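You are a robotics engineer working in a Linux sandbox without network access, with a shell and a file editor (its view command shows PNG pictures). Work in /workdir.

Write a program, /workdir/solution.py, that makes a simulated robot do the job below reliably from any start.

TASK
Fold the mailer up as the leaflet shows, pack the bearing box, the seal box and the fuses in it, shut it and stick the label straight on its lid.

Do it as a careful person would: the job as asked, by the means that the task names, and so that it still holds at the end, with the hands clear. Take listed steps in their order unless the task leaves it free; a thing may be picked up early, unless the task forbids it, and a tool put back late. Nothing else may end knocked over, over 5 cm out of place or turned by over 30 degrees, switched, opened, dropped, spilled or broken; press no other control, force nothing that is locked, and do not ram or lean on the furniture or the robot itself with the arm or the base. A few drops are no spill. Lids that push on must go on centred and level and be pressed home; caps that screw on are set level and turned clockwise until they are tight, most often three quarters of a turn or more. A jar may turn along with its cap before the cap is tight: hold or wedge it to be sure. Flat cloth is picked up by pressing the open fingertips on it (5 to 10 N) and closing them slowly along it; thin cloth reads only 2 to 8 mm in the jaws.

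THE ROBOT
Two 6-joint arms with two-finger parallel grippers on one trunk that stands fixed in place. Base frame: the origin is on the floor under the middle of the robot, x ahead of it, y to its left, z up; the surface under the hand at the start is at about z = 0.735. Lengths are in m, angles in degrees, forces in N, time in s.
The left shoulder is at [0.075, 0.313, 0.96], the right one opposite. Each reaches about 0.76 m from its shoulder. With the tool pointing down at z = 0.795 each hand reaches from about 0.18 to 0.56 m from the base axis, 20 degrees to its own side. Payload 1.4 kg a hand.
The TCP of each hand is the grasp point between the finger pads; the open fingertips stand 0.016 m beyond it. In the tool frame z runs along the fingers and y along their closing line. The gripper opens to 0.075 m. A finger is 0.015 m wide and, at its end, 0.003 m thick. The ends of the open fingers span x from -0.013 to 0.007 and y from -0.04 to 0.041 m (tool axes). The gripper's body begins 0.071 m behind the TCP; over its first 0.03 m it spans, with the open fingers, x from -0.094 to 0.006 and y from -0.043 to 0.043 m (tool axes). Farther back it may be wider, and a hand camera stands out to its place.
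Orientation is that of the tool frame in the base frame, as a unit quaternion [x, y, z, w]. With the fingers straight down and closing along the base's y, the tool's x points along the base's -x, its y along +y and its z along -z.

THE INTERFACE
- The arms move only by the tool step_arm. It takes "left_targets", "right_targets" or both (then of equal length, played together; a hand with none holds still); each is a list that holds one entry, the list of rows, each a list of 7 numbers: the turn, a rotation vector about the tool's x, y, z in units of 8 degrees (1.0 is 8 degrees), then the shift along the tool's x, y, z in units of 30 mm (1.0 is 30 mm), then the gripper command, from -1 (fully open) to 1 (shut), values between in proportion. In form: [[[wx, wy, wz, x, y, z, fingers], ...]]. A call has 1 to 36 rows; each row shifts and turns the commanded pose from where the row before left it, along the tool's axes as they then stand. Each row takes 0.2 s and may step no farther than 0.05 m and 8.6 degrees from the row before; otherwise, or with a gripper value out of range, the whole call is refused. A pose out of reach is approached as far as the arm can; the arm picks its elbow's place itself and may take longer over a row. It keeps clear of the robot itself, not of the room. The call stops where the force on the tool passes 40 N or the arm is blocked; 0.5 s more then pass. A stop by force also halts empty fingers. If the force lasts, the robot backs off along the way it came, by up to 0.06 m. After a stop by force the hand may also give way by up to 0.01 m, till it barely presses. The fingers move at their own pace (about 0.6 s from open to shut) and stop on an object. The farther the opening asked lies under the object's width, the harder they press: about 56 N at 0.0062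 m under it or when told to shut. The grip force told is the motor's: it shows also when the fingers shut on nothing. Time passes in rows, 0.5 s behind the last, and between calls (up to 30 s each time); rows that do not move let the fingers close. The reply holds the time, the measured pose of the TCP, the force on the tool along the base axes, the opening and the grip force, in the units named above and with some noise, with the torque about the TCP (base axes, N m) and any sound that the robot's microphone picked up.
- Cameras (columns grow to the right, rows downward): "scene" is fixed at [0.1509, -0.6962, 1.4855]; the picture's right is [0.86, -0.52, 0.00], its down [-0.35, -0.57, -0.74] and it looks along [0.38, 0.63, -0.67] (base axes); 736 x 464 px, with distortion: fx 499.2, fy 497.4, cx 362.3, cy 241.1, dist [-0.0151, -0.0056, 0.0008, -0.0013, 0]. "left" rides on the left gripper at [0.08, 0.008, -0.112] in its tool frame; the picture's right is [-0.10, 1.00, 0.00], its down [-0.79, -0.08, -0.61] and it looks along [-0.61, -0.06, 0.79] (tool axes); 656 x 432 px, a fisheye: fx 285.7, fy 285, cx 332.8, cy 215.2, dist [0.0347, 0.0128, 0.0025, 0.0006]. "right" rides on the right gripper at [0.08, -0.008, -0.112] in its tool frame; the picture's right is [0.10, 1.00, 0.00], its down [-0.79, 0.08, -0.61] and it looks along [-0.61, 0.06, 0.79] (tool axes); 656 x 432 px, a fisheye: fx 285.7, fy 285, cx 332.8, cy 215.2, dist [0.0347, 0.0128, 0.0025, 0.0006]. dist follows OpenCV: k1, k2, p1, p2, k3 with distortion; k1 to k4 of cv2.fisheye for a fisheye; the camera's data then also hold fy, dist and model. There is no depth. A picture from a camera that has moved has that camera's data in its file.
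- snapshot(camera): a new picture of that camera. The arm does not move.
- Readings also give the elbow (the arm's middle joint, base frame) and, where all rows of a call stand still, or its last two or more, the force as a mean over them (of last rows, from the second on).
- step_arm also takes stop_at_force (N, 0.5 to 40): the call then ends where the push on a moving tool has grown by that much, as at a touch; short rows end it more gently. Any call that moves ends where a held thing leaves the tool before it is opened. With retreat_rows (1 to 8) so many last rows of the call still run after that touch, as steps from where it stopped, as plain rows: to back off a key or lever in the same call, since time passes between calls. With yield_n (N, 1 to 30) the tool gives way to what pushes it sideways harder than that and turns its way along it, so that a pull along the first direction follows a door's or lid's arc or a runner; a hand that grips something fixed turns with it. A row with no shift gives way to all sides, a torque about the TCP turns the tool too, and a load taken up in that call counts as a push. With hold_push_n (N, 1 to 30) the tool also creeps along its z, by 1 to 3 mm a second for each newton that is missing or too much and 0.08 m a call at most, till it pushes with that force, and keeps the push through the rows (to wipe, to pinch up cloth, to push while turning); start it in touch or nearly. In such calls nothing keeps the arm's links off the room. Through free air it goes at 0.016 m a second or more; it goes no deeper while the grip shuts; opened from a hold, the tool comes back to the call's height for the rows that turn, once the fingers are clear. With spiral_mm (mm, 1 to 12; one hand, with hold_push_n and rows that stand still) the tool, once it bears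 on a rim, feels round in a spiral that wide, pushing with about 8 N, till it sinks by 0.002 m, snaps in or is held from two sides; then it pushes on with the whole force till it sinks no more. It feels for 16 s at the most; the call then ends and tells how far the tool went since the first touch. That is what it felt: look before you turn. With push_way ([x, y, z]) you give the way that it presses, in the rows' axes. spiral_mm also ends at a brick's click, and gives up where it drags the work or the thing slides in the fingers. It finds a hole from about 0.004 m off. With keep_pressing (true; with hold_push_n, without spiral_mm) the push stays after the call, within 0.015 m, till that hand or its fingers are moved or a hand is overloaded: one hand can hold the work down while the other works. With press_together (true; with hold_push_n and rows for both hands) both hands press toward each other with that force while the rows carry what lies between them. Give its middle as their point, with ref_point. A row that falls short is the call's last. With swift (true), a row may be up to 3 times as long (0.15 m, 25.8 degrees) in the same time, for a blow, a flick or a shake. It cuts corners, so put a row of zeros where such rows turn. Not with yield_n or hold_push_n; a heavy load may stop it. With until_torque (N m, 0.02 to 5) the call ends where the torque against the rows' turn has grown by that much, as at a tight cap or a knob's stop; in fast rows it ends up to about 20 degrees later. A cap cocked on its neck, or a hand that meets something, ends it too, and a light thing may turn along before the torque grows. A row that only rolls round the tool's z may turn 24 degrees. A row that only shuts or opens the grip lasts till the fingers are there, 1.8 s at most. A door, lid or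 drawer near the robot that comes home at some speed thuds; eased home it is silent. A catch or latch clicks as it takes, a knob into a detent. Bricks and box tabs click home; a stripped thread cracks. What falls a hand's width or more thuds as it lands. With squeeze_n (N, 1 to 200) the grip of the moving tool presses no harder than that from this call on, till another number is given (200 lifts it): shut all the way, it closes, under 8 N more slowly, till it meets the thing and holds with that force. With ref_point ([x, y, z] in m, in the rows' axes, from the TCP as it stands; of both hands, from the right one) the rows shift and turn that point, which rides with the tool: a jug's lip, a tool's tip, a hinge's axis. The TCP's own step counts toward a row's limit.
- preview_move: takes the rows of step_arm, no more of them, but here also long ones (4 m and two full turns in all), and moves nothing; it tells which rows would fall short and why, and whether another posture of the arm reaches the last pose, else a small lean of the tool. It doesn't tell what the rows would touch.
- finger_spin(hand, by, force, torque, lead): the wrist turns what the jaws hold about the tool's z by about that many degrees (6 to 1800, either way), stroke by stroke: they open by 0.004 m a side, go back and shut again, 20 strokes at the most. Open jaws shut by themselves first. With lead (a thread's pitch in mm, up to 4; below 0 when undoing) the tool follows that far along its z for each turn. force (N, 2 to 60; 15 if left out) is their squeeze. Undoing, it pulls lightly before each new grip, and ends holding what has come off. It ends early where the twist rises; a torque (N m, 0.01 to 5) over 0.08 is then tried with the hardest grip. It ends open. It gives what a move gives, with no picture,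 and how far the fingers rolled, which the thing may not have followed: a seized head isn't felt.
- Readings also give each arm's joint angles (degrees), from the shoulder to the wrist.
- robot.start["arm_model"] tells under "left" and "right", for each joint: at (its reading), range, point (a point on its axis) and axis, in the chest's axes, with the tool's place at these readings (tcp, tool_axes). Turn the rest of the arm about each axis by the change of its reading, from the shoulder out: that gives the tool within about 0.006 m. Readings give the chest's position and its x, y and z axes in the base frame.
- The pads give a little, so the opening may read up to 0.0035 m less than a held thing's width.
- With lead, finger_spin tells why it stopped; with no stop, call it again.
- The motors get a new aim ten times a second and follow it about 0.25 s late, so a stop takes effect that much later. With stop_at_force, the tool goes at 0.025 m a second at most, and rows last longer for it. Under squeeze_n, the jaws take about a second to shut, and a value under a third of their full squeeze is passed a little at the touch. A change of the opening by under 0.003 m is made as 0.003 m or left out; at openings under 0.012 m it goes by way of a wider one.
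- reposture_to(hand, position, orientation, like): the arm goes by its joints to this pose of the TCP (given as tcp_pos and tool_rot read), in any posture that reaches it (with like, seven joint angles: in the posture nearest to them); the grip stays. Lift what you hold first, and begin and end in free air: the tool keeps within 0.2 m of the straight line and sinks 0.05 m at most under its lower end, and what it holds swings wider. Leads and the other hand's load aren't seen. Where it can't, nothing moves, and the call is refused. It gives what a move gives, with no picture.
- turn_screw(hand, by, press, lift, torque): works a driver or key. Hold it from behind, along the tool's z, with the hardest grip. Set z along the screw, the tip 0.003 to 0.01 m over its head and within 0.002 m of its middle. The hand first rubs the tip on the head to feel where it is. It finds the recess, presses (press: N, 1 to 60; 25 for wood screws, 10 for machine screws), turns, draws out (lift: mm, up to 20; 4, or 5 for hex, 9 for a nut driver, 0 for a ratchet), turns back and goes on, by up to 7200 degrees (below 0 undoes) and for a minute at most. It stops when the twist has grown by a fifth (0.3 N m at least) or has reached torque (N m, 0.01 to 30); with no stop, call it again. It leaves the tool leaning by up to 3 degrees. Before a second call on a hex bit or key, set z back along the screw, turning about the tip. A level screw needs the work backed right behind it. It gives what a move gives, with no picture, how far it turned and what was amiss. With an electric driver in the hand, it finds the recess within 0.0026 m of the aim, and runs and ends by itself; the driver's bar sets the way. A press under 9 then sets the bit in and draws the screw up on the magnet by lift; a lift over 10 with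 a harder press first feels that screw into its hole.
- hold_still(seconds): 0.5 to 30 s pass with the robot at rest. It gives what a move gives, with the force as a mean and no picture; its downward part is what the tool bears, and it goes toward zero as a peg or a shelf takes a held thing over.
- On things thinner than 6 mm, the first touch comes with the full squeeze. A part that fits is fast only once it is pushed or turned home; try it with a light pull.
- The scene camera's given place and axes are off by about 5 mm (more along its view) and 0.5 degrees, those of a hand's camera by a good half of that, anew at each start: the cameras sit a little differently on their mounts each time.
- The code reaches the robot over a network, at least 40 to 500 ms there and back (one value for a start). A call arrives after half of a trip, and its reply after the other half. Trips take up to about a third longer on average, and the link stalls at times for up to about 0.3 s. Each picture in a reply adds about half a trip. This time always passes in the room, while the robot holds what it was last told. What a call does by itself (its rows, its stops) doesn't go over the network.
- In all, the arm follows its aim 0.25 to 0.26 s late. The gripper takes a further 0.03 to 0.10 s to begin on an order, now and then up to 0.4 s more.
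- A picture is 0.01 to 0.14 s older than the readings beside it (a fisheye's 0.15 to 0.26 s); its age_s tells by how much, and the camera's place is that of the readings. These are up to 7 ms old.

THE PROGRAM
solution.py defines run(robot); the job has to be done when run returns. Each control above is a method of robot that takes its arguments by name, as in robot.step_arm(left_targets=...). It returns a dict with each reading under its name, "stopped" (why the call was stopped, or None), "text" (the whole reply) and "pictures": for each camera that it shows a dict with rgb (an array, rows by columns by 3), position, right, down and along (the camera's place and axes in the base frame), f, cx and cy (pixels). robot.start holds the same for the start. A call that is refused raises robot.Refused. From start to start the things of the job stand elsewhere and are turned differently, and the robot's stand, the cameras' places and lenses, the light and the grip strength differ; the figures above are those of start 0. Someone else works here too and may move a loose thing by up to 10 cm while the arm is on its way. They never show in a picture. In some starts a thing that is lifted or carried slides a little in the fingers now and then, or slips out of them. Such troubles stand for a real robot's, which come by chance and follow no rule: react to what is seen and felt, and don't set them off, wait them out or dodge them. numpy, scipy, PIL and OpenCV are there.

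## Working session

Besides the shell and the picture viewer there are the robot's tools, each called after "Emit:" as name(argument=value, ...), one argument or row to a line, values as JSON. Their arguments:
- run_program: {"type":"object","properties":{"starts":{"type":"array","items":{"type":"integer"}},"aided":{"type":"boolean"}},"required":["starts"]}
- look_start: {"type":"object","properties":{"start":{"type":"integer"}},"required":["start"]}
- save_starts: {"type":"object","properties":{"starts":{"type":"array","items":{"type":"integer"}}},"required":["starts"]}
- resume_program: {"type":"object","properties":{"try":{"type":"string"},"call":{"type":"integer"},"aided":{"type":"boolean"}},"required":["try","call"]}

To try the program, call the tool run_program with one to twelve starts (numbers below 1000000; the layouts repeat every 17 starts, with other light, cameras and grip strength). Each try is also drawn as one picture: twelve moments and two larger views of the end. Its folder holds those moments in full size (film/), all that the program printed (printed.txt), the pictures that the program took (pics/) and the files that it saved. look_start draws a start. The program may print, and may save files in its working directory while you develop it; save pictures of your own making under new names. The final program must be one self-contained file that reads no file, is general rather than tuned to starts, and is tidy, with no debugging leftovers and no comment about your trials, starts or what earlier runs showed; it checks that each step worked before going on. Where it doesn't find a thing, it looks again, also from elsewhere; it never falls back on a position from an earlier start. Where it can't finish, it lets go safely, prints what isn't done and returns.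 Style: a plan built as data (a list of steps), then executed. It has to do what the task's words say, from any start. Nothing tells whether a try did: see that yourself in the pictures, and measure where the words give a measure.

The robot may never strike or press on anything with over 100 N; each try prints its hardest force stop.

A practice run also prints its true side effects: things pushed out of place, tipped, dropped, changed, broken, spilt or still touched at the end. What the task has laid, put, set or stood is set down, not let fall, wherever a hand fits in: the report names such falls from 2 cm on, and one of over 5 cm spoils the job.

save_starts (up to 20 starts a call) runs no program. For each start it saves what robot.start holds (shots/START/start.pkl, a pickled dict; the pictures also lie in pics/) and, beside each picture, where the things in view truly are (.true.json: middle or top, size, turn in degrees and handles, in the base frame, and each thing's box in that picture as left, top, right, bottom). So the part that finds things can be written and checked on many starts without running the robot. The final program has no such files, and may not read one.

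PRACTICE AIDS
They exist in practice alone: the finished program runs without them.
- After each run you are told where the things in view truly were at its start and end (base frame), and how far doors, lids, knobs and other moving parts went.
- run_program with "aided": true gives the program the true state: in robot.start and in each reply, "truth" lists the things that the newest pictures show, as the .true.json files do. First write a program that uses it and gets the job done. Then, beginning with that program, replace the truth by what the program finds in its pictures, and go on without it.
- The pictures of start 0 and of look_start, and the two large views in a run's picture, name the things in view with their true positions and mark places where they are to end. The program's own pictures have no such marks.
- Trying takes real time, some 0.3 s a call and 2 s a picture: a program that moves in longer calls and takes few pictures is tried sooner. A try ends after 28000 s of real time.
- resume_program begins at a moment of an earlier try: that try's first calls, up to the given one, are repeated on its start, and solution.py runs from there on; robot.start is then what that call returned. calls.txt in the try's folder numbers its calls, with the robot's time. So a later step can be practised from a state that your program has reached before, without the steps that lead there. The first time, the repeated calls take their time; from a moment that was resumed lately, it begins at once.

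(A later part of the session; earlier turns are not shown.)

```bash
cd /workdir; cat src/g_camera.py src/h_sight.py
```

```text
# ---------------------------------------------------------------- pictures

def given_camera(data):
    R = Rotation.from_matrix(np.array([data["right"], data["down"], data["along"]]).T).as_matrix()
    return pose(R, 1000 * np.array(data["position"]))


class Picture:
    """A picture whose colours are told against the green of the table. What the balls hide is left out."""

    def __init__(self, data, camera, balls):
        self.camera, self.fisheye, self.lens = camera, data["model"] == "fisheye", np.array(data["dist"])
        self.focal, self.middle = np.array([data["f"], data["fy"]]), np.array([data["cx"], data["cy"]])
        self.colours = colours = cv2.GaussianBlur(data["rgb"].astype(np.float32), (0, 0), 0.8)
        red, green, blue = np.log(colours + 12).transpose(2, 0, 1)
        shades = np.array([np.log(colours.mean(2) + 12), 0.6 * (red - green) - 0.8 * (blue - green),
                           -0.8 * (red - green) - 0.6 * (blue - green)])
        light, warmth, green = shades
        table = (light > 4.1) & (np.abs(warmth - 0.02) < 0.15) & (np.abs(green - 0.13) < 0.075)
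        usual = np.median(shades[:, table], axis=1) if table.any() else np.float32([5, 0, 0.09])
        self.light, self.warmth, self.green = shades - usual[:, None, None]
        hidden = cv2.dilate(np.uint8(colours.max(2) < 9), np.ones((7, 7)))
        for x, y, z, radius in np.column_stack([carry(inverse(camera), balls[:, :3]), balls[:, 3]]):
            if z > radius:
                frame = axes([x, y, z], [1, 0, 0])
                rim = [x, y, z] + (radius + 2) * np.column_stack([cosd(RIM), sind(RIM)]) @ frame[:, :2].T
                cv2.fillPoly(hidden, [self.project(rim, np.eye(4)).clip(-4000, 4000).astype(np.int32)], 1)
        self.clear = np.float32(1 - hidden)

    def project(self, points, camera=None):
        x, y, z = np.moveaxis(carry(inverse(self.camera if camera is None else camera), points), -1, 0)
        k = self.lens
        if self.fisheye:
            r = np.hypot(x, y) + 1e-9
            angle = np.arctan2(r, z)
            scale = angle * np.polyval([*k[3::-1], 1], angle ** 2) / r
            x, y = x * scale, y * scale
        else:
            x, y = (x / z.clip(1)).clip(-1.3, 1.3), (y / z.clip(1)).clip(-1.3, 1.3)
            r2 = x * x + y * y
            scale = np.polyval([k[4], k[1], k[0], 1], r2) + 2 * k[2] * y + 2 * k[3] * x
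            x, y = x * scale + k[3] * r2, y * scale + k[2] * r2
        return np.stack([x, y], -1) * self.focal + self.middle

    def sample(self, image, points):
        return read_pixels(image, self.project(points))


RIM = np.arange(0, 360, 30)


def read_pixels(image, pixels):
    grid = np.float32(pixels).reshape(-1, pixels.shape[-2], 2)
    return cv2.remap(image, grid, None, cv2.INTER_LINEAR).reshape(pixels.shape[:-1])


def level_grid(frame, reach, cell, height=0):
    steps = np.arange(-reach, reach + 1) * cell
    return carry(frame, np.stack(np.meshgrid(steps, steps, height, indexing="ij"), -1)[:, :, 0])


def patches(picture, core):
    """The largest patches round a core of pixels, out to where their colour is half gone, with any print filled in."""
    def mean_colour(mask):
        total = cv2.blur(np.dstack([picture.colours, np.ones_like(mask)]) * mask[..., None], (13, 13))
        return total[..., :3] / (total[..., 3:] + 1e-6)

    near = cv2.dilate(np.float32(core), np.ones((7, 7)))
    inside, outside = mean_colour(np.float32(core)), mean_colour(1 - near)
    mask = core | (near * ((picture.colours - (inside + outside) / 2) * (inside - outside)).sum(2) > 0)
    mask = cv2.morphologyEx(np.uint8(mask), cv2.MORPH_CLOSE, np.ones((9, 9)))
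    paint = np.zeros(mask.shape, np.float32)
    for rim in sorted(cv2.findContours(mask, cv2.RETR_EXTERNAL, cv2.CHAIN_APPROX_SIMPLE)[0], key=cv2.contourArea)[-8:]:
        cv2.fillPoly(paint, [cv2.convexHull(rim)], 1)
    return cv2.GaussianBlur(paint, (0, 0), 0.8)


def brown(picture):
    return picture.warmth / 0.3 - 2 * (np.abs(picture.green + 0.04) - 0.15).clip(0)


def white(picture):
    paint = np.minimum(-picture.green / 0.07, 1.2 - brown(picture)).clip(0, 1) * (2 * np.exp(picture.light) - 1).clip(0, 1.8)
    return cv2.morphologyEx(paint, cv2.MORPH_CLOSE, np.ones((5, 5)))


def slate(picture):
    return np.minimum(2 - 2 * np.exp(picture.light), 0.5 - picture.warmth / 0.1).clip(0, 1)


Kind = namedtuple("Kind", "size paint")
KINDS = {"bearing box": Kind((55, 55, 19), lambda picture: patches(picture, picture.warmth < -0.28)),
         "seal box": Kind((44, 44, 28), lambda picture: patches(picture, picture.green > 0.28)),
         "fuses": Kind((62, 30, 22), lambda picture: patches(picture, picture.green < -0.33)),
         "board": Kind((150, 260, 9), brown),
         "feeder": Kind((112, 112, 75), slate),
         "label": Kind((80, 60, 0.2), white),
         "leaflet": Kind((3, 425, 310), white)}
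ITEMS = ("bearing box", "seal box", "fuses")


@dataclass(eq=False)
class Piece(Thing):
    """A thing in the shape of a box that stands on its frame."""
    name: str
    size: tuple = None
    bloom = 0.6

    def __post_init__(self):
        self.size = self.size or KINDS[self.name].size

    def solids(self):
        return {self.name: block(self.frame, *self.size)}

    def paint(self, picture):
        return KINDS[self.name].paint(picture)


class Leaflet(Piece):
    """It leans away from the robot, and only its foot stands out against the table."""

    def solids(self):
        return {self.name: block(self.frame @ pose(rot_y(25)), *self.size)}

    def is_straight(self, points):
        return points[:, 2] < 70


# ---------------------------------------------------------------- fitting shapes to pictures

Edges = namedtuple("Edges", "points normals owners outline grazed")
EDGE_STEP = 6.0
CAMERA_DOUBT = np.r_[np.radians([0.2] * 3), [1.0] * 3]
LOOSE_CAMERA = np.r_[np.radians([5] * 3), [25.0] * 3]


class Fit(namedtuple("Fit", "thing count expected cameras certainty")):
    """A thing as found, with the count of points of its outline that showed and of those that should have."""

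    @property
    def share(self):
        return self.count / max(self.expected, 1)


@lru_cache
def prism_edges(corners, height):
    """Points on the edges of a prism, each with the normals of the two faces that meet there."""
    corners = np.column_stack([corners, np.zeros(len(corners))])
    ends, up = np.roll(corners, -1, 0), np.array([0, 0, 1.0])
    sides, rows = unit(np.cross(ends - corners, up)), []
    for a, b, side, before in zip(corners, ends, sides, np.roll(sides, 1, 0)):
        for begin, end, face in ((a, b, -up), (a + height * up, b + height * up, up), (a, a + height * up, before)):
            count = int(np.linalg.norm(end - begin) / EDGE_STEP + 0.3)
            rows += [(begin + (end - begin) * (i + 0.5) / count, side, face) for i in range(count)]
    return np.array(rows).transpose(1, 0, 2)


def visible_edges(thing, eye, only=None, others=None):
    """The edges that show from the eye: the outline of the thing, and those between its differently lit parts."""
    solids, rows = thing.solids(), []
    for owner, (name, (T, corners, height)) in enumerate(solids.items()):
        if only is None or name in only:
            points, one, two = prism_edges(tuple(corners), height)
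            rays = points - carry(inverse(T), eye)
            a, b = (rays * one).sum(1, keepdims=True), (rays * two).sum(1, keepdims=True)
            shown = (a * b < 0)[:, 0] & thing.is_straight(points)
            normals = unit(np.abs(b) * one + np.abs(a) * two) @ T[:3, :3].T
            grazed = 60 * np.abs(unit(rays)[:, 2]) + height < 9
            rows.append(np.column_stack([carry(T, points), normals, np.full(len(points), owner), grazed])[shown])
    rows = np.vstack(rows)
    points, normals, owners = np.maximum(rows[:, :3], [-np.inf, -np.inf, TABLE + CARD / 2]), rows[:, 3:6], np.int_(rows[:, 6])
    solids = {**solids, **(others or {})}
    behind, depth = Obstacles(solids).hits(eye, unit(points + 2.6 * normals - eye))
    faces = np.array([solid.pose[:3, 2] for solid in solids.values()])
    outline = np.isinf(depth) | (behind >= len(solids) - len(others or {}))
    shown = (depth > np.linalg.norm(points - eye, axis=1) - 4) & (outline | (np.abs(faces @ faces.T)[owners, behind] < 0.85))
    return Edges(points[shown], normals[shown], owners[shown], outline[shown], rows[shown, 7] > 0)


def edge_offsets(picture, paint, camera, edges, reach):
    """How far outward of each edge the picture shows it (nan if not at all), pixels to a mm, and whether it is in view."""
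    pixels = picture.project(edges.points, camera)
    outward = picture.project(edges.points + edges.normals, camera) - pixels
    scale = np.linalg.norm(outward, axis=1) + 1e-9
    radius = np.clip(reach * scale, 2.5, 45)[:, None]
    steps = np.arange(-int(radius.max()) - 5, int(radius.max()) + 5.1, 0.5)
    lines = pixels[:, None] + steps[:, None] * (outward / scale[:, None])[:, None]
    along = (outward / scale[:, None])[:, None, ::-1] * [1, -1]
    colour, light = (sum(read_pixels(image, lines + k * along) for k in (-1.5, 0, 1.5)) / 3 for image in (paint, picture.light))
    clear = read_pixels(picture.clear, lines) > 0.99
    profile = np.where(edges.outline[:, None], colour, 3 * light)
    slope, drop = -gaussian_filter1d(profile, 1.5, axis=1, order=1), profile[:, :-16] - profile[:, 16:]
    inner = (np.abs(slope[:, 8:-8]) > 0.045) & (colour[:, :-16] > 0.5) & (colour[:, 16:] > 0.5)
    slope = np.where(edges.outline[:, None], slope, np.abs(slope))
    before, here, after = slope[:, 7:-9], slope[:, 8:-8], slope[:, 9:-7]
    likely = (np.where(edges.outline[:, None], (drop > 0.45) & (colour[:, :-16] > 0.55), inner) & (here > before) & (here >= after)
              & clear[:, :-16] & clear[:, 16:] & (np.abs(steps[8:-8]) <= radius))
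    best = np.arange(len(pixels)), np.argmax(likely * here * (1 - 0.4 * np.abs(steps[8:-8]) / radius), axis=1)
    bend = np.where(likely[best], (before - 2 * here + after)[best], np.nan)
    middle = len(steps) // 2
    return ((steps[8:-8][best[1]] + 0.25 * (before - after)[best] / bend) / scale, scale,
            clear[:, middle - 10:middle + 11].all(1))


def fit_thing(pictures, guess, reach=20, camera_doubt=CAMERA_DOUBT, others=None):
    """Moves a thing, its loose parts and a little the cameras, till its edges lie on those in the pictures."""
    paints = [guess.paint(picture) for picture in pictures]
    doubts = np.concatenate([guess.doubts] + [np.append(camera_doubt, guess.bloom)] * len(pictures))
    own, change = len(guess.doubts), np.zeros(len(doubts))

    def state():
        return guess.changed(change[:own]), [p.camera @ nudge(by[:6]) for p, by in zip(pictures, change[own:].reshape(-1, 7))]

    for reach in [*np.geomspace(reach, 2.5, 3 + int(reach / 7)), 2.5]:
        (thing, cameras), rows = state(), []
        for i, (picture, paint, camera) in enumerate(zip(pictures, paints, cameras)):
            edges = visible_edges(thing, camera[:3, 3], others=others)
            if len(edges.points):
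                offsets, scale, in_view = edge_offsets(picture, paint, camera, edges, reach)
                normals, J = edges.normals @ camera[:3, :3], np.zeros((len(offsets), len(doubts)))
                J[:, :own] = thing.edge_motion(edges)
                J[:, own + 7 * i:own + 7 * i + 7] = np.column_stack(
                    [cross(normals, carry(inverse(camera), edges.points)), -normals, edges.outline / scale])
                noise = np.hypot(0.5 / scale, np.where(edges.outline, 0.4, 1.5))
                rows.append(np.column_stack([offsets, noise, edges.outline & in_view & ~edges.grazed, J]))
        rows = np.vstack([np.zeros((0, 3 + len(doubts))), *rows])
        expected, rows = rows[:, 2].sum(), rows[np.isfinite(rows[:, 0])]
        (offsets, noise, counted), J, step = rows[:, :3].T, rows[:, 3:], np.zeros(len(doubts))
        for width in reach * np.array([1, 0.5, 0.25, 0.25]):
            weights = 1 / (noise ** 2 + (width / 3) ** 2) / (1 + ((offsets - J @ step) / np.maximum(width, 1.5 * noise)) ** 2) ** 2
            certainty = J.T @ (J * weights[:, None])
            step = np.linalg.solve(certainty + np.diag(doubts ** -2), J.T @ (weights * offsets) - change / doubts ** 2)
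        change += step
    count = (counted * (np.abs(offsets - J @ step) < 3 * noise)).sum()
    thing, cameras = state()
    return Fit(thing, count, expected, cameras, certainty)


def search_thing(pictures, guess, reach, turn, margin=8):
    """The guess, shifted and turned on the table to where its outline suits the pictures best."""
    cell, to_guess = margin / 2, inverse(guess.frame)

    def outline(picture, angle):
        edges = visible_edges(guess.placed(guess.frame @ pose(rot_z(angle))), picture.camera[:3, 3])
        points = np.vstack([(edges.points + side * edges.normals)[edges.outline] for side in (-margin, margin)])
        return carry(to_guess, points), np.repeat([1, -1], edges.outline.sum())

    radius = int(max(np.hypot(*outline(picture, 0)[0][:, :2].T).max(initial=0) for picture in pictures) / cell) + 1
    turns, reach = np.linspace(-turn, turn, 1 + 2 * int(np.ceil(turn * radius / 150))), int(reach / cell)
    scores = np.zeros((len(turns), 2 * reach + 1, 2 * reach + 1))
    for picture in pictures:
        paint, layers = (guess.paint(picture).clip(0, 1) - 0.5) * picture.clear, {}
        eye = carry(to_guess, picture.camera[:3, 3])
        for score, angle in zip(scores, turns):
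            points, signs = outline(picture, angle)
            levels = 30 * np.round(points[:, 2] / 30)
            points += (points - eye) * np.clip((levels - points[:, 2]) / (points[:, 2] - eye[2]), -0.15, 0.15)[:, None]
            cells = np.round(points[:, :2] / cell).clip(-radius, radius).astype(int) + radius
            for level in np.unique(levels):
                if level not in layers:
                    layers[level] = picture.sample(paint, level_grid(guess.frame, reach + radius, cell, level))
                pattern = np.zeros((2 * radius + 1, 2 * radius + 1), np.float32)
                np.add.at(pattern, tuple(cells[levels == level].T), signs[levels == level])
                score += cv2.matchTemplate(layers[level], pattern, cv2.TM_CCORR)
    k, i, j = np.unravel_index(scores.argmax(), scores.shape)
    return guess.placed(guess.frame @ pose(rot_z(turns[k]), [(i - reach) * cell, (j - reach) * cell, 0]))


# ---------------------------------------------------------------- looking

Shot = namedtuple("Shot", "name data angles mount")
Sighting = namedtuple("Sighting", "shot place weights")
SCENE_SPREAD = np.r_[np.radians([0.5] * 3), 5, 5, 10]
CAMERA_PLACE = np.array([80, 0, -128])
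ARM_UNREST = np.r_[np.radians([0.06] * 3), [0.4] * 3]


def shoot(bench, name, reply=None):
    data, hands = (reply or bench.robot.snapshot(camera=name))["pictures"][name], bench.hands
    if name not in HANDS:
        return Shot(name, data, None, given_camera(data))
    return Shot(name, data, hands.link_angles(name), inverse(hands.read_pose(name)) @ given_camera(data))


def true_camera(bench, shot):
    if shot.name not in HANDS:
        return shot.mount @ nudge(bench.scene_errors)
    arm = bench.hands.arms[shot.name]
    return arm.true_pose(shot.angles) @ shot.mount @ nudge(arm.errors[6:12])


def develop(bench, shot):
    hands = bench.hands
    balls = [arm_balls(hands.arms[hand], hands.link_angles(hand), hands.opening(hand)) for hand in HANDS]
    return Picture(shot.data, true_camera(bench, shot), np.vstack(balls))


def sight_blank(bench, shot, picture, reach, turn):
    """Where the camera stood as seen from the flat blank, or None if the picture does not show the blank well."""
    picture.camera = true_camera(bench, shot)
    blank = search_thing([picture], replace(bench.mailer, doubts=bench.mailer.doubts * 1e-4), reach, turn, margin=14)
    fit = fit_thing([picture], blank, 40, LOOSE_CAMERA, {"platform": ROBOT_SOLIDS["platform"]})
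    if fit.share < 0.62 or fit.count < 90:
        return None
    spread = 2 * np.linalg.inv(fit.certainty[-7:, -7:])[:6, :6] + np.diag(ARM_UNREST ** 2)
    return Sighting(shot, inverse(blank.frame) @ fit.cameras[0], np.linalg.cholesky(np.linalg.inv(spread)).T)


def on_table(T):
    return pose(rot_z(heading(T)), [T[0, 3], T[1, 3], TABLE])


def varied_views(bench, hand, target, count):
    """Poses in which a hand sees the target, with postures as unlike as can be, in an order that is short to drive."""
    arm, obstacles, other, views = bench.hands.arms[hand], Obstacles(bench.solids()), bench.balls(OTHER[hand]), []
    for _ in range(1500):
        R = tool(hand, *bench.chance.uniform([-70, -10, -25], [150, 50, 45]))
        sight = bench.chance.uniform(220, 400) * unit(bench.chance.normal([-0.3, 0, 0.95], [0.08, 0.25, 0]))
        T = pose(R, target - R @ (sight + CAMERA_PLACE))
        if len(views) < 50 and obstacles.gaps(hand_balls(T, 0)).min() > 30:
            q, miss = bench.posture(hand, T, margin=8)
            if miss < 1 and obstacles.arm_gaps(arm, q, 0).min() > 30 and ball_gap(arm_balls(arm, q, 0), other) > 60:
                views.append((T, q))
    postures = np.array([bench.hands.angles[hand]] + [q for _, q in views])
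    chosen, tour = set(spread_out(postures, count + 1)), [0]
    while len(tour) < len(chosen):
        tour.append(min(chosen - set(tour), key=lambda i: np.linalg.norm(postures[i] - postures[tour[-1]])))
    return [views[i - 1][0] for i in tour[1:]]


def tour_views(bench, hand, target, count):
    """Brings a hand to rest at one view after the other, leaving out any that it cannot get to."""
    for view in varied_views(bench, hand, target, count):
        with suppress(Trouble):
            bench.go(hand, Aim(view, 0))
            bench.hands.wait(0.5)
            yield view


def adjust_errors(bench, touches=()):
    """Finds the errors of the arms and cameras and the blank's place; gives how badly each sighting agrees."""
    mean, spread = np.r_[ERROR_MEAN, ERROR_MEAN, np.zeros(9)], np.r_[ERROR_SPREAD, ERROR_SPREAD, SCENE_SPREAD, 20, 100, 100]
    guess, (left, right) = bench.mailer, bench.hands.arms.values()

    def misses(shares):
        left.errors, right.errors, bench.scene_errors, moved = np.split(mean + shares * spread, [18, 36, 42])
        bench.mailer = guess.changed(moved)
        return np.array([s.weights @ six_of(inverse(bench.mailer.frame @ s.place) @ true_camera(bench, s.shot))
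                         for s in bench.sightings])

    def all_misses(shares):
        return np.r_[misses(shares).ravel(), [2 * (arm.true_pose(q)[2, 3] - height) for arm, q, height in touches], shares]

    return np.linalg.norm(misses(least_squares(all_misses, np.zeros(len(mean)), ftol=1e-3).x), axis=1)


def picture_blank(bench):
    """Takes pictures of the flat blank with the arms in many postures."""
    views, unfound = [], bench.mailer

    def look(name):
        shot = shoot(bench, name)
        views.append((shot, develop(bench, shot)))
        if bench.mailer is unfound and (sighting := sight_blank(bench, *views[-1], 400, 180)):
            bench.mailer = Mailer(on_table(true_camera(bench, shot) @ inverse(sighting.place)))

    rests = {hand: Aim(pose(tool(hand, out=15, back=5), carry(TABLE_MIDDLE, [-60, SIDE[hand] * 330, 230])), 0) for hand in HANDS}
    for hand in HANDS:
        bench.go(hand, rests[hand])
    for name in ("scene", *HANDS):
        look(name)
    for hand in HANDS:
        for _ in tour_views(bench, hand, carry(bench.mailer.frame, [50, 0, 0]), 8):
            look(hand)
        bench.go(hand, rests[hand])
    return views


def calibrate(bench):
    """Finds the flat blank and uses it as the target by which the errors of both arms are measured."""
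    for _ in range(3):
        for arm in bench.hands.arms.values():
            arm.errors, bench.scene_errors = ERROR_MEAN, np.zeros(6)
        views = picture_blank(bench)
        for reach, turn in ((110, 20), (30, 5)):
            bench.sightings = list(filter(None, (sight_blank(bench, *view, reach, turn) for view in views)))
            while bench.sightings and (misses := adjust_errors(bench)).max() > 6:
                del bench.sightings[misses.argmax()]
        if all(sum(s.shot.name == hand for s in bench.sightings) >= 7 for hand in HANDS):
            for shot, picture in views:
                picture.camera = true_camera(bench, shot)
            bench.pictures = [picture for _, picture in views]
            return
    raise Trouble("the pictures do not agree on where the blank lies")


def take_pictures(bench, *names):
    bench.pictures = [develop(bench, shoot(bench, name)) for name in names]
    return bench.pictures


def pictures_from_elsewhere(bench, hands, target):
    pictures = []
    for hand in hands:
        for _ in tour_views(bench, hand, target + [0, SIDE[hand] * 100 * (len(hands) - 1), 0], 4 // len(hands)):
            pictures += take_pictures(bench, hand)
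        stand_by(bench, hand)
    return pictures + take_pictures(bench, "scene")


def nearer_hand(bench, thing):
    return "left" if thing.frame[1, 3] > bench.mailer.frame[1, 3] else "right"


def spot_piece(pictures, guess, reach, turn, others=None):
    """Searches again round the first find, because the outline that shows depends on where the piece stands."""
    margin = np.clip(min(guess.size[1], 120) / 10, 6, 12)
    for reach in (reach, 4 * margin):
        guess = search_thing(pictures, guess, reach, turn, margin)
    return fit_thing(pictures, guess, margin, others=others)


def find_piece(bench, guess, reach, turn, least=0.7):
    """Looks for a piece in the newest pictures and, failing that, from other places."""
    pictures = bench.pictures
    for hands in (None, HANDS, ["left"], ["right"]):
        if hands:
            aside = [0, sum(SIDE[hand] for hand in hands) * reach / 2, 0]
            pictures = pictures_from_elsewhere(bench, hands, guess.frame[:3, 3] + aside)
        fit = spot_piece(pictures, guess, reach, turn)
        if fit.share > least and fit.count > 35:
            bench.pieces[guess.name] = fit.thing
            return fit.thing
    raise Trouble(f"the {guess.name} cannot be found")


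def find_label(bench):
    """The label's frame points from its free end to the feeder."""
    feeder = find_piece(bench, Piece(TABLE_MIDDLE, "feeder"), 560, 45, least=0.3)
    label = find_piece(bench, Piece(feeder.frame @ shift(0, 0, feeder.size[2]), "label"), 60, 90)
    if carry(inverse(label.frame), feeder.frame[:3, 3])[0] < 0:
        bench.pieces["label"] = label.placed(label.frame @ pose(rot_z(180)))
    bench.label_lean = label_lean(bench)


def find_table_edge(pictures):
    grid = level_grid(TABLE_MIDDLE, 70, 5)[:70]
    seen = sum(picture.sample(picture.clear * (brown(picture) < 0.6), grid) for picture in pictures).sum(1)
    green = sum(picture.sample(picture.clear * (picture.green > -0.04) * (picture.light > -0.6) * (brown(picture) < 0.3), grid)
                for picture in pictures).sum(1)
    return grid[np.cumsum(green / (seen + 1) - 0.5).argmin(), 0, 0] + 3


def survey(bench):
    """Finds all the other things on the table."""
    pictures = bench.pictures
    items = [find_piece(bench, Piece(TABLE_MIDDLE @ shift(0, 0, 9), name), 560, 90) for name in ITEMS]
    find_piece(bench, Piece(on_table(items[1].frame), "board"), 130, 90, least=0.5)
    find_label(bench)
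    find_piece(bench, Leaflet(TABLE_MIDDLE @ shift(320, 0, 0), "leaflet"), 260, 35, least=0.5)
    bench.table_edge, bench.unseen = find_table_edge(pictures), {}


def best_fold(pictures, mailer, crease):
    """The angle of a crease at which the edges of its panel show best."""
    paints = [mailer.paint(picture) for picture in pictures]

    def support(angle):
        total = -0.02 * abs(angle - mailer.folds[crease])
        for picture, paint in zip(pictures, paints):
            edges = visible_edges(mailer.folded({crease: angle}), picture.camera[:3, 3],
                                  [name for name in PANELS if hangs_on(name, crease)])
            if len(edges.points):
                offsets, _, in_view = edge_offsets(picture, paint, picture.camera, edges, 3.5)
                total += in_view @ (np.isfinite(offsets) - np.where(edges.outline, 0.5, 0.4))
        return total

    return max(np.arange(-40.0 if "front ear" in crease else -20.0, 93 if crease == "lid" else 125, 4), key=support)


def see_mailer(pictures, mailer, creases):
    mailer = fit_thing(pictures, mailer).thing
    for crease in creases:
        mailer = mailer.folded({crease: best_fold(pictures, mailer, crease)}).doubting([crease], 4)
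    return fit_thing(pictures, mailer, 12)


def stand_by(bench, hand):
    """Takes a hand to its side of the mailer, from where it sees the whole of it."""
    x, y = bench.mailer.frame[:2, 3]
    aim = Aim(pose(tool(hand, out=22, back=10), [np.clip(x - 25, 330, 380), y + SIDE[hand] * 265, TABLE + 175]), 0)
    for choice in (aim, aim.moved([20, 60 * SIDE[hand], 30])):
        with suppress(Trouble):
            if max(apart(choice.pose, bench.hands.aims[hand].pose)) > 20:
                bench.go(hand, choice)
            return


def inspect(bench, creases=(), mishaps=(), hands=HANDS):
    """Stands back and finds the mailer. The creases named may be at any angle; the mishaps are other folds that it may have."""
    for hand in sorted(hands, key=lambda hand: -bench.hands.aims[hand].pose[2, 3]):
        stand_by(bench, hand)
    pictures = take_pictures(bench, "scene", *HANDS)
    guesses = [bench.mailer.folded({name: folds[name] for name in folds.keys() - bench.fixed}) for folds in ({}, *mishaps)]
    for attempt in range(3):
        fits = [see_mailer(pictures, guess, creases) for guess in guesses]
        if max(fit.share for fit in fits) < 0.8:
            fits += [see_mailer(pictures, search_thing(pictures, guess, 160, 45), creases) for guess in guesses]
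        fit = max(fits, key=lambda fit: fit.share)
        if fit.share < 0.75:
            loose = [name for name in CREASES if name not in bench.fixed and "wall top" not in name]
            fit = max(fit, see_mailer(pictures, fit.thing, loose), key=lambda fit: fit.share)
        if fit.share > 0.7 - 0.1 * attempt and fit.count > 100:
            bench.mailer = fit.thing
            return
        pictures = pictures_from_elsewhere(bench, hands, bench.mailer.frame[:3, 3])
    raise Trouble("the mailer cannot be made out")


def arrive(bench, hand, aim):
    """Takes a hand close to the mailer and makes sure from there that the mailer is still in its place."""
    bench.go(hand, aim)
    bench.glance(hand)


def hiding(bench, name):
    """The solids that may hide a piece."""
    return {other: solid for other, solid in bench.solids(name).items() if other in (*PANELS, *ITEMS)}


def see_closely(bench, hand, piece):
    guess = replace(piece, doubts=np.array([4.0, 5, 5]))
    fit = fit_thing(take_pictures(bench, hand), guess, 9, others=hiding(bench, piece.name))
    if fit.count < bench.least_share * fit.expected - 2:
        raise Trouble(f"a close look does not show the {piece.name} in place")
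    return fit.thing


def support_under(bench, frame):
    """The frame, set on whatever lies under it."""
    solids = bench.solids()
    under = Obstacles({name: solids[name] for name in ("table", "board", "base")})
    return shift(0, 0, 100 - under.hits(frame[:3, 3] + 100 * UP, -UP[None])[1][0]) @ frame


def find_item(bench, name):
    """Finds an item wherever it is and on whichever face it lies."""
    guess = bench.all_pieces().get(name, Piece(TABLE_MIDDLE @ shift(0, 150, 0), name))
    length, width, height = KINDS[name].size
    pictures, others = take_pictures(bench, "scene", *HANDS), hiding(bench, name)
    for hands, least in ((None, 0.65), ([nearer_hand(bench, guess)], 0.6), (HANDS, 0.45)):
        if hands:
            pictures = pictures_from_elsewhere(bench, hands, guess.frame[:3, 3])
        for reach in (24, 480):
            frame = support_under(bench, search_thing(pictures, guess, reach, 90, 6).frame)
            fit = max((spot_piece(pictures, Piece(frame, name, size), 18, 90, others)
                       for size in {(length, width, height), (length, height, width), (width, height, length)}), key=lambda fit: fit.share)
            if fit.share > least and fit.count > 20:
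                bench.note(fit.thing)
                return fit.thing
    raise Trouble(f"the {name} cannot be found")
```

```bash
cd /workdir; sed -n 1,330p src/i_card.py
```

```text
# ---------------------------------------------------------------- handling card

def side_wall(side, outer=90, top=81, inner=99):
    """The folds of a side wall that is rolled over its ears; it holds up the back wall only once it is locked."""
    folds = {"front ear": 90, "back ear": 90, "outer wall": outer, "wall top": top, "inner wall": inner}
    return {"back wall": max(outer, 48), **{f"{side} {name}": angle for name, angle in folds.items()}}


OPEN_BOX = Mailer(np.eye(4)).folded({"front wall": 90, **side_wall("left"), **side_wall("right")})


class Grip(namedtuple("Grip", "hand panel pose")):
    """Where a hand holds a panel."""

    def on(self, mailer):
        return Aim(mailer.panels[self.panel] @ self.pose, 0)


def grip_on(hand, panel, point, **lean):
    """The grip that has this place, mirrored to the hand's side, and this lean in the open box."""
    return Grip(hand, panel, inverse(OPEN_BOX.panels[panel]) @ pose(tool(hand, **lean), np.multiply(point, [1, SIDE[hand], 1])))


class Hinge:
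    """Places round a crease, told by the angle of its panel, the radius and the distance behind the panel."""

    def __init__(self, bench, crease, along):
        point, self.axis = crease_line(crease)
        self.bench, self.crease, self.point = bench, crease, point + along * np.abs(self.axis)
        self.outward = np.array([*PANELS[crease].outward, 0.0])

    def frame(self, angle):
        """Its x runs outward along the panel and its z the way that the panel folds."""
        R = rot(self.axis * np.radians(angle)) @ axes(UP, self.outward)
        return self.bench.mailer.panels[PANELS[self.crease].parent] @ pose(R, self.point)

    def aim(self, R, angle, radius, behind, opening=0, push=0, inward=0, pad=0):
        frame = self.frame(angle)
        return aim_in(frame, frame[:3, :3].T @ self.bench.mailer.frame[:3, :3] @ R, [radius, 0, -behind],
                      opening, [-inward, 0, push], pad)


def arc(begin, end, step=5.8):
    return np.linspace(begin, end, 2 + int(abs(end - begin) / step))[1:]


def tip_drop(R):
    """How far the lowest corner of a fingertip lies under its middle."""
    return max(-6 * R[2, 0], 9 * R[2, 0])


def hold_down(bench, hand, point, force, look=True, **lean):
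    """Presses on a point of the mailer. No look is needed where the other hand is at the mailer already."""
    R = tool(hand, **lean)
    bench.go(hand, bench.aim(R, point + (tip_drop(R) + 20) * UP))
    if look:
        bench.glance(*HANDS)
    spot = bench.aim(R, point + tip_drop(R) * UP)
    bench.lead(hand, spot, spot.moved(-2 * UP), spot.moved(-3 * UP), spot.pushing(-force * UP), pace=4)


def lift_off(bench, hand, by=40):
    aim = bench.hands.aims[hand].pushing(NO_FORCE)
    bench.lead(hand, aim, aim.moved(by * UP), pace=10)


def braced(bench, hand, way, pace=4, share=0.5):
    """Leads one hand while the other, which holds the mailer down, leans against its push."""
    holder = bench.hands.aims[OTHER[hand]]
    bench.hands.move(pace, **{hand: way, OTHER[hand]: [holder.pushing([*-share * aim.force[:2], holder.force[2]]) for aim in way]})


def close_on_card(bench, hand, *way):
    bench.lead(hand, *way, *[way[-1].opened(0)] * 3, squeeze=200)
    if not 1.2 < bench.hands.opening(hand) < 12:
        raise Trouble(f"the {hand} hand has missed the card")


def take_hold(bench, grip, opening=40, folds=None):
    """Grips a panel; the folds named are those that the jaws will straighten."""
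    arrive(bench, grip.hand, grip.on(bench.mailer.folded(folds or {})).opened(opening).drawn_back(40).moved(12 * UP))
    bench.expect(folds or {})
    close_on_card(bench, grip.hand, grip.on(bench.mailer).opened(opening))


def bear_down(bench, hand, force):
    bench.lead(hand, bench.hands.aims[hand].pushing(-force * UP))


def let_go(bench, hand, opening=26):
    aim = bench.hands.aims[hand].pushing(NO_FORCE)
    bench.lead(hand, aim, *[aim.opened(opening)] * 2, aim.opened(opening).drawn_back(35).moved(15 * UP))


def hold_front_wall(bench, hand, force):
    take_hold(bench, grip_on(hand, "front wall", [-56.5, 51, 39], yaw=90, out=45), 30)
    bear_down(bench, hand, force)


# ---------------------------------------------------------------- placing the mailer

PLACES = [pose(rot_z(turn), [x, y, TABLE])
          for x in range(300, 481, 10) for y in range(-245, 116, 15) for turn in (-45, -30, -20, -10, 0, 10, 20, 30, 45)]
PRESS_SPOTS = [(panel.replace("side", side), (u, sign * v, CARD / 2)) for side, sign in SIDE.items() for panel, u, v in (
    ("base", 0, 60), ("side outer wall", 0, 125), ("side inner wall", 0, 185), ("back wall", 85, 70),
    ("side back ear", 85, 115), ("front wall", -85, 70), ("side front ear", -85, 115), ("lid", 170, 60))]


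class Rehearsal(Bench):
    """Stands in for the bench and its hands, and only notes where an action leads the hands round the mailer."""

    def __init__(self, bench, action):
        self.mailer, self.label_lean, self.hands = bench.mailer, bench.label_lean, self
        self.aims, self.noted = {}, {hand: [] for hand in HANDS}
        self.fixed, self.locked, self.attempt, self.clicks = set(), set(), 0, 0
        action(self)

    def move(self, pace=None, squeeze=None, **ways):
        for hand, way in ways.items():
            self.aims[hand] = way[-1]
            self.noted[hand] += [aim._replace(pose=inverse(self.mailer.frame) @ aim.pose) for aim in way]

    def go(self, hand, aim):
        self.lead(hand, aim)

    def state(self, hand):
        return self.aims[hand]

    def opening(self, hand):
        return 3 * CARD

    def wait(self, seconds):
        pass

    def glance(self, *cameras):
        pass

    def unload(self, hand):
        pass

    def swept_balls(self):
        balls = np.vstack([hand_balls(aim.pose, aim.opening) for aims in self.noted.values() for aim in aims])
        return balls[np.unique(balls // 12, axis=0, return_index=True)[1]]

    def pressed_points(self):
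        return [aim.point for aims in self.noted.values() for aim in aims if aim.force[2] < -8]

    def key_aims(self):
        """A few aims of each hand that differ most."""
        marks = [[0, 0, 0], [-44, 0, -250], CAMERA_PLACE]
        return [(hand, aims[i]) for hand, aims in self.noted.items() if aims
                for i in spread_out([np.append(carry(aim.pose, marks), 10 * aim.force) for aim in aims], 10)]


def rim_balls(mailer):
    """Points along the edges of the mailer, in its own frame."""
    solids = mailer.placed(np.eye(4)).solids().values()
    return np.pad(np.vstack([carry(T, prism_edges(tuple(corners), CARD)[0][::4]) for T, corners, _ in solids]), ((0, 0), (0, 1)))


def better_place(bench, action, wanted):
    """A place for the mailer where the hands have more room and reach for this action, or None if it stands well."""
    rehearsal, obstacles = Rehearsal(bench, action), bench.surroundings("table")
    keys, balls = rehearsal.key_aims(), np.vstack([rim_balls(bench.mailer), rehearsal.swept_balls()])
    on_the_table = np.vstack([[-50, 0, 0], *rehearsal.pressed_points()])

    def remoteness(frame):
        return np.linalg.norm([1.5 * (frame[0, 3] - wanted[0]), frame[1, 3] - wanted[1], 4 * heading(frame)])

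    def cost(frame, bound=np.inf):
        gaps = np.append(obstacles.gaps(carry_balls(frame, balls)), np.inf)
        brink, leeway = carry(frame, on_the_table)[:, 0].min() - bench.table_edge, np.inf

        def total():
            room = np.array([*gaps, brink + 10, 1.8 * leeway])
            return remoteness(frame) + (0.8 * (18 - room).clip(0) ** 2 + 8 * (4 - room).clip(0) ** 2).sum()

        for i, (hand, aim) in enumerate(keys):
            if total() >= bound:
                keys.insert(0, keys.pop(max(i - 1, 0)))
                break
            arm, (q, miss) = bench.hands.arms[hand], bench.posture(hand, frame @ aim.pose)
            pushing = q + bench.hands.levers(hand, q, aim) @ aim.force / JOINT_STIFFNESS
            gaps = np.minimum(gaps, [*obstacles.gaps(arm_balls(arm, q, aim.opening)), body_gap(arm, pushing, aim.opening)])
            leeway = min(leeway, arm.leeway(q) - miss)
        return total()

    best, bound = None, 0.8 * cost(bench.mailer.frame) - 35
    for frame in sorted(PLACES, key=remoteness):
        if remoteness(frame) < bound and (value := cost(frame, bound)) < bound:
            best, bound = frame, value
    return best


def free_way(bench, goal):
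    """The frames through which the mailer slides to a place without brushing anything."""
    begin, rim, obstacles = bench.mailer.frame, rim_balls(bench.mailer), bench.surroundings("table")

    def way(turned, x, y):
        via = pose(between(begin, goal, turned)[:3, :3], between(begin, goal, 0.5)[:3, 3] + [x, y, 0])
        return [between(a, b, t) for a, b in ((begin, via), (via, goal)) for t in (0.25, 0.5, 0.75, 1)]

    def gaps(frame):
        return np.append(obstacles.gaps(carry_balls(frame, rim)), frame[0, 3] - bench.table_edge - 30)

    def rating(detour):
        return sum(np.minimum(gaps(frame) - enough, 0).sum() for frame in way(*detour)) - 0.1 * np.hypot(*detour[1:]) - 4 * abs(detour[0] - 0.5)

    enough = np.minimum(gaps(begin), gaps(goal)).clip(None, 12)
    return way(*max(product((0, 0.5, 1), range(-75, 76, 25), range(-75, 76, 25)), key=rating))


def touch_at(hand, frame, spot, force=NO_FORCE):
    R = tool(hand, out=22, back=5)
    return Aim(pose(R, carry(frame, spot) + tip_drop(R) * UP), 0, force)


def press_spots(bench, frames):
    """The spots of the blank or of the shut lid on which the hands can press best, with the mailer at each of these frames."""
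    obstacles, panels = bench.surroundings("table"), bench.mailer.placed(np.eye(4)).panels

    def rating(hand, spot, frame):
        aim, handy = touch_at(hand, frame, spot), [375, frame[1, 3] + SIDE[hand] * 135, TABLE]
        return min(bench.ease(hand, aim, obstacles), aim.point[0] - bench.table_edge - 10, 20) - 0.1 * np.linalg.norm(aim.point - handy)

    spots = [(panel, carry(panels[panel], spot) + CARD / 2 * UP) for panel, spot in PRESS_SPOTS]
    flat = [spot for panel, spot in spots if (panel == "lid" if bench.mailer.folds["lid"] > 60 else spot[2] < 8)]
    left, right = (np.min([[rating(hand, spot, frame) for spot in flat] for frame in frames], axis=0) for hand in HANDS)
    across = np.min([np.subtract.outer(y, y) for y in (carry(frame, flat)[:, 1] for frame in frames)], axis=0)
    pair = np.unravel_index(np.argmax(np.add.outer(left, right) + np.minimum(across, 70)), across.shape)
    return {hand: flat[i] for hand, i in zip(HANDS, pair)}


def feel_table(bench):
    """The pictures do not tell how long the fingers are, so each hand touches the blank."""
    touches = []
    for hand, spot in press_spots(bench, [bench.mailer.frame]).items():
        arm, aim = bench.hands.arms[hand], touch_at(hand, bench.mailer.frame, spot)
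        bench.go(hand, aim.moved(25 * UP))
        bench.lead(hand, aim, *[aim.moved(-4 * UP).pushing(-5 * UP)] * 2)
        touches.append((arm, bench.hands.link_angles(hand), aim.point[2]))
        lift_off(bench, hand)
    adjust_errors(bench, touches)


def slide_mailer(bench, goal):
    """Presses on the blank or the shut lid with both hands and slides it to a place, or part of the way round to it."""
    begin, hands = bench.mailer.frame, bench.hands
    goal = pose(between(begin, goal, 45 / max(apart(begin, goal)[1], 45))[:3, :3], goal[:3, 3])
    spots = press_spots(bench, [begin, *free_way(bench, goal)[3::4]])

    def way(hand, frames):
        at, points = partial(touch_at, hand, spot=spots[hand]), [carry(frame, spots[hand]) for frame in frames]
        drags = [3 * step / (np.linalg.norm(step) + 0.2) - 6 * UP for step in np.diff(points, axis=0)]
        return [at(frames[0]), at(frames[0], force=-6 * UP), *(at(frame, force=drag) for frame, drag in zip(frames, [drags[0], *drags]))]

    for hand, spot in spots.items():
        arrive(bench, hand, touch_at(hand, bench.mailer.frame, spot).moved(25 * UP))
    frames = [bench.mailer.frame, *free_way(bench, goal)]
    hands.move(5, **{hand: way(hand, frames) for hand in HANDS})
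    for _ in range(2):
        hands.move(5, **{hand: [aim.pushing([*hands.state(hand).force[:2].clip(-6, 6), -6])] * 2 for hand, aim in hands.aims.items()})
    bench.mailer = bench.mailer.placed(goal)
    hands.move(5, **{hand: [aim.pushing(-6 * UP), aim.pushing(NO_FORCE), aim.pushing(NO_FORCE).moved(30 * UP)]
                     for hand, aim in hands.aims.items()})


def pull_mailer(bench, goal):
    """Takes the mailer by its front wall and slides it to a place."""
    grips = [grip_on(hand, "front wall", [-56.5, 40, 39], yaw=90, out=35) for hand in HANDS]
    obstacles = bench.surroundings()
    grip = max(grips, key=lambda grip: min(bench.ease(grip.hand, grip.on(bench.mailer.placed(frame)), obstacles)
                                           for frame in (bench.mailer.frame, goal)))
    take_hold(bench, grip, 30)
    bench.lead(grip.hand, *[grip.on(bench.mailer.placed(frame)) for frame in (*free_way(bench, goal), goal)], pace=8)
    bench.mailer = bench.mailer.placed(goal)
    let_go(bench, grip.hand)


def make_room(bench, action, wanted):
    for _ in range(0 if 20 < bench.mailer.folds["lid"] < 80 else 4):
        goal = better_place(bench, action, wanted)
        if goal is None or np.less(apart(goal, bench.mailer.frame), (8, 4)).all():
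            return
        (pull_mailer if bench.mailer.folds["front wall"] > 60 > bench.mailer.folds["lid"] else slide_mailer)(bench, goal)
        inspect(bench)


# ---------------------------------------------------------------- folding

def pinch_up(bench, hand, crease, along, width, lean, press, squeeze):
    """Lifts a panel off the table: one fingertip stands in its crease, the other clamps its edge, and the hand tips over."""
    hinge, upright = Hinge(bench, crease, along), tool(hand, **lean)
    pad, wide = -np.sign(upright[:, 1] @ hinge.outward), min(width + 15, 72)
    span = width * cosd(bench.mailer.folds[crease])

    def at(angle, gap, opening, force, inward=2, up=0, share=1):
        R, slant = rot(hinge.axis * np.radians(angle - 3.5)) @ upright, min(angle / 3, 18)
        aim = bench.aim(R, hinge.point - inward * hinge.outward + (CARD / 2 + tip_drop(R) + up) * UP, gap,
                        force * (hinge.outward * sind(slant) - UP * cosd(slant)), pad)
        return aim._replace(opening=opening, pad=share * pad * gap / opening)

    def clamped(angle, share):
        return at(angle, span + 2, span - 11, share * press)

    hold_down(bench, OTHER[hand], [32, -SIDE[hand] * 86, CARD], 13, out=38)
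    arrive(bench, hand, at(0, wide, wide, 0, 8, 35))
    bench.lead(hand, *[at(0, wide, wide, 0, 8, up) for up in (6, 3, 0, -3)], at(0, wide, wide, 10, 8, share=0.5), pace=6)
    bench.lead(hand, *[at(0, span + 8, span - 5, 10, 8, share=0.5)] * 3, pace=10, squeeze=4)
    bench.lead(hand, at(0, span + 8, span - 5, press, 8, share=0.7), pace=10)
    bench.lead(hand, *[at(0, span + 2, span - 11, press, share=0.7)] * 2, pace=10,
               squeeze=squeeze * (1, 1.25, 1.5, 0.85)[bench.attempt % 4])
    bench.lead(hand, *[clamped(angle, np.interp(angle, [25, 60], [1, 0.6])) for angle in [*arc(0, 44), 44, 44]], pace=7)
    bench.lead(hand, clamped(33, 0.6), clamped(22, 0.3), *[at(22, span + 8, span + 8, 0, 3)] * 2, at(13, 70, 70, 0, 6, 45), pace=6)
    bench.expect({crease: 18})
    lift_off(bench, OTHER[hand])


def sweep_front_wall(bench):
    """Puts a pad behind the lifted edge and folds the wall far over, since it springs back. It pushes harder where the wall lags."""
    hand, hinge, width, rest = "right", Hinge(bench, "front wall", -45), 58.2, bench.mailer.folds["front wall"]

    def at(angle, push, radius=width):
        R = tool(hand, 90, np.interp(angle, [30, 90], [15, 30]), np.interp(angle, [40, 100], [12, 0]))
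        pad, depth = np.sign(R[:, 1] @ hinge.outward), np.interp(angle, [35, 60, 115, 150], [min(rest, 17), 17, 17, 10])
        slope = np.degrees(np.arctan2(pad * R[:, 1] @ hinge.outward, -pad * R[2, 1]))
        aim = hinge.aim(R, angle, radius, CARD / 2, 40, pad=pad).pushing(push * hinge.frame(max(angle, slope - 12))[:3, 2])
        return aim.moved(tip_drop(R) * UP - depth * hinge.frame(max(angle, slope))[:3, 0])
```

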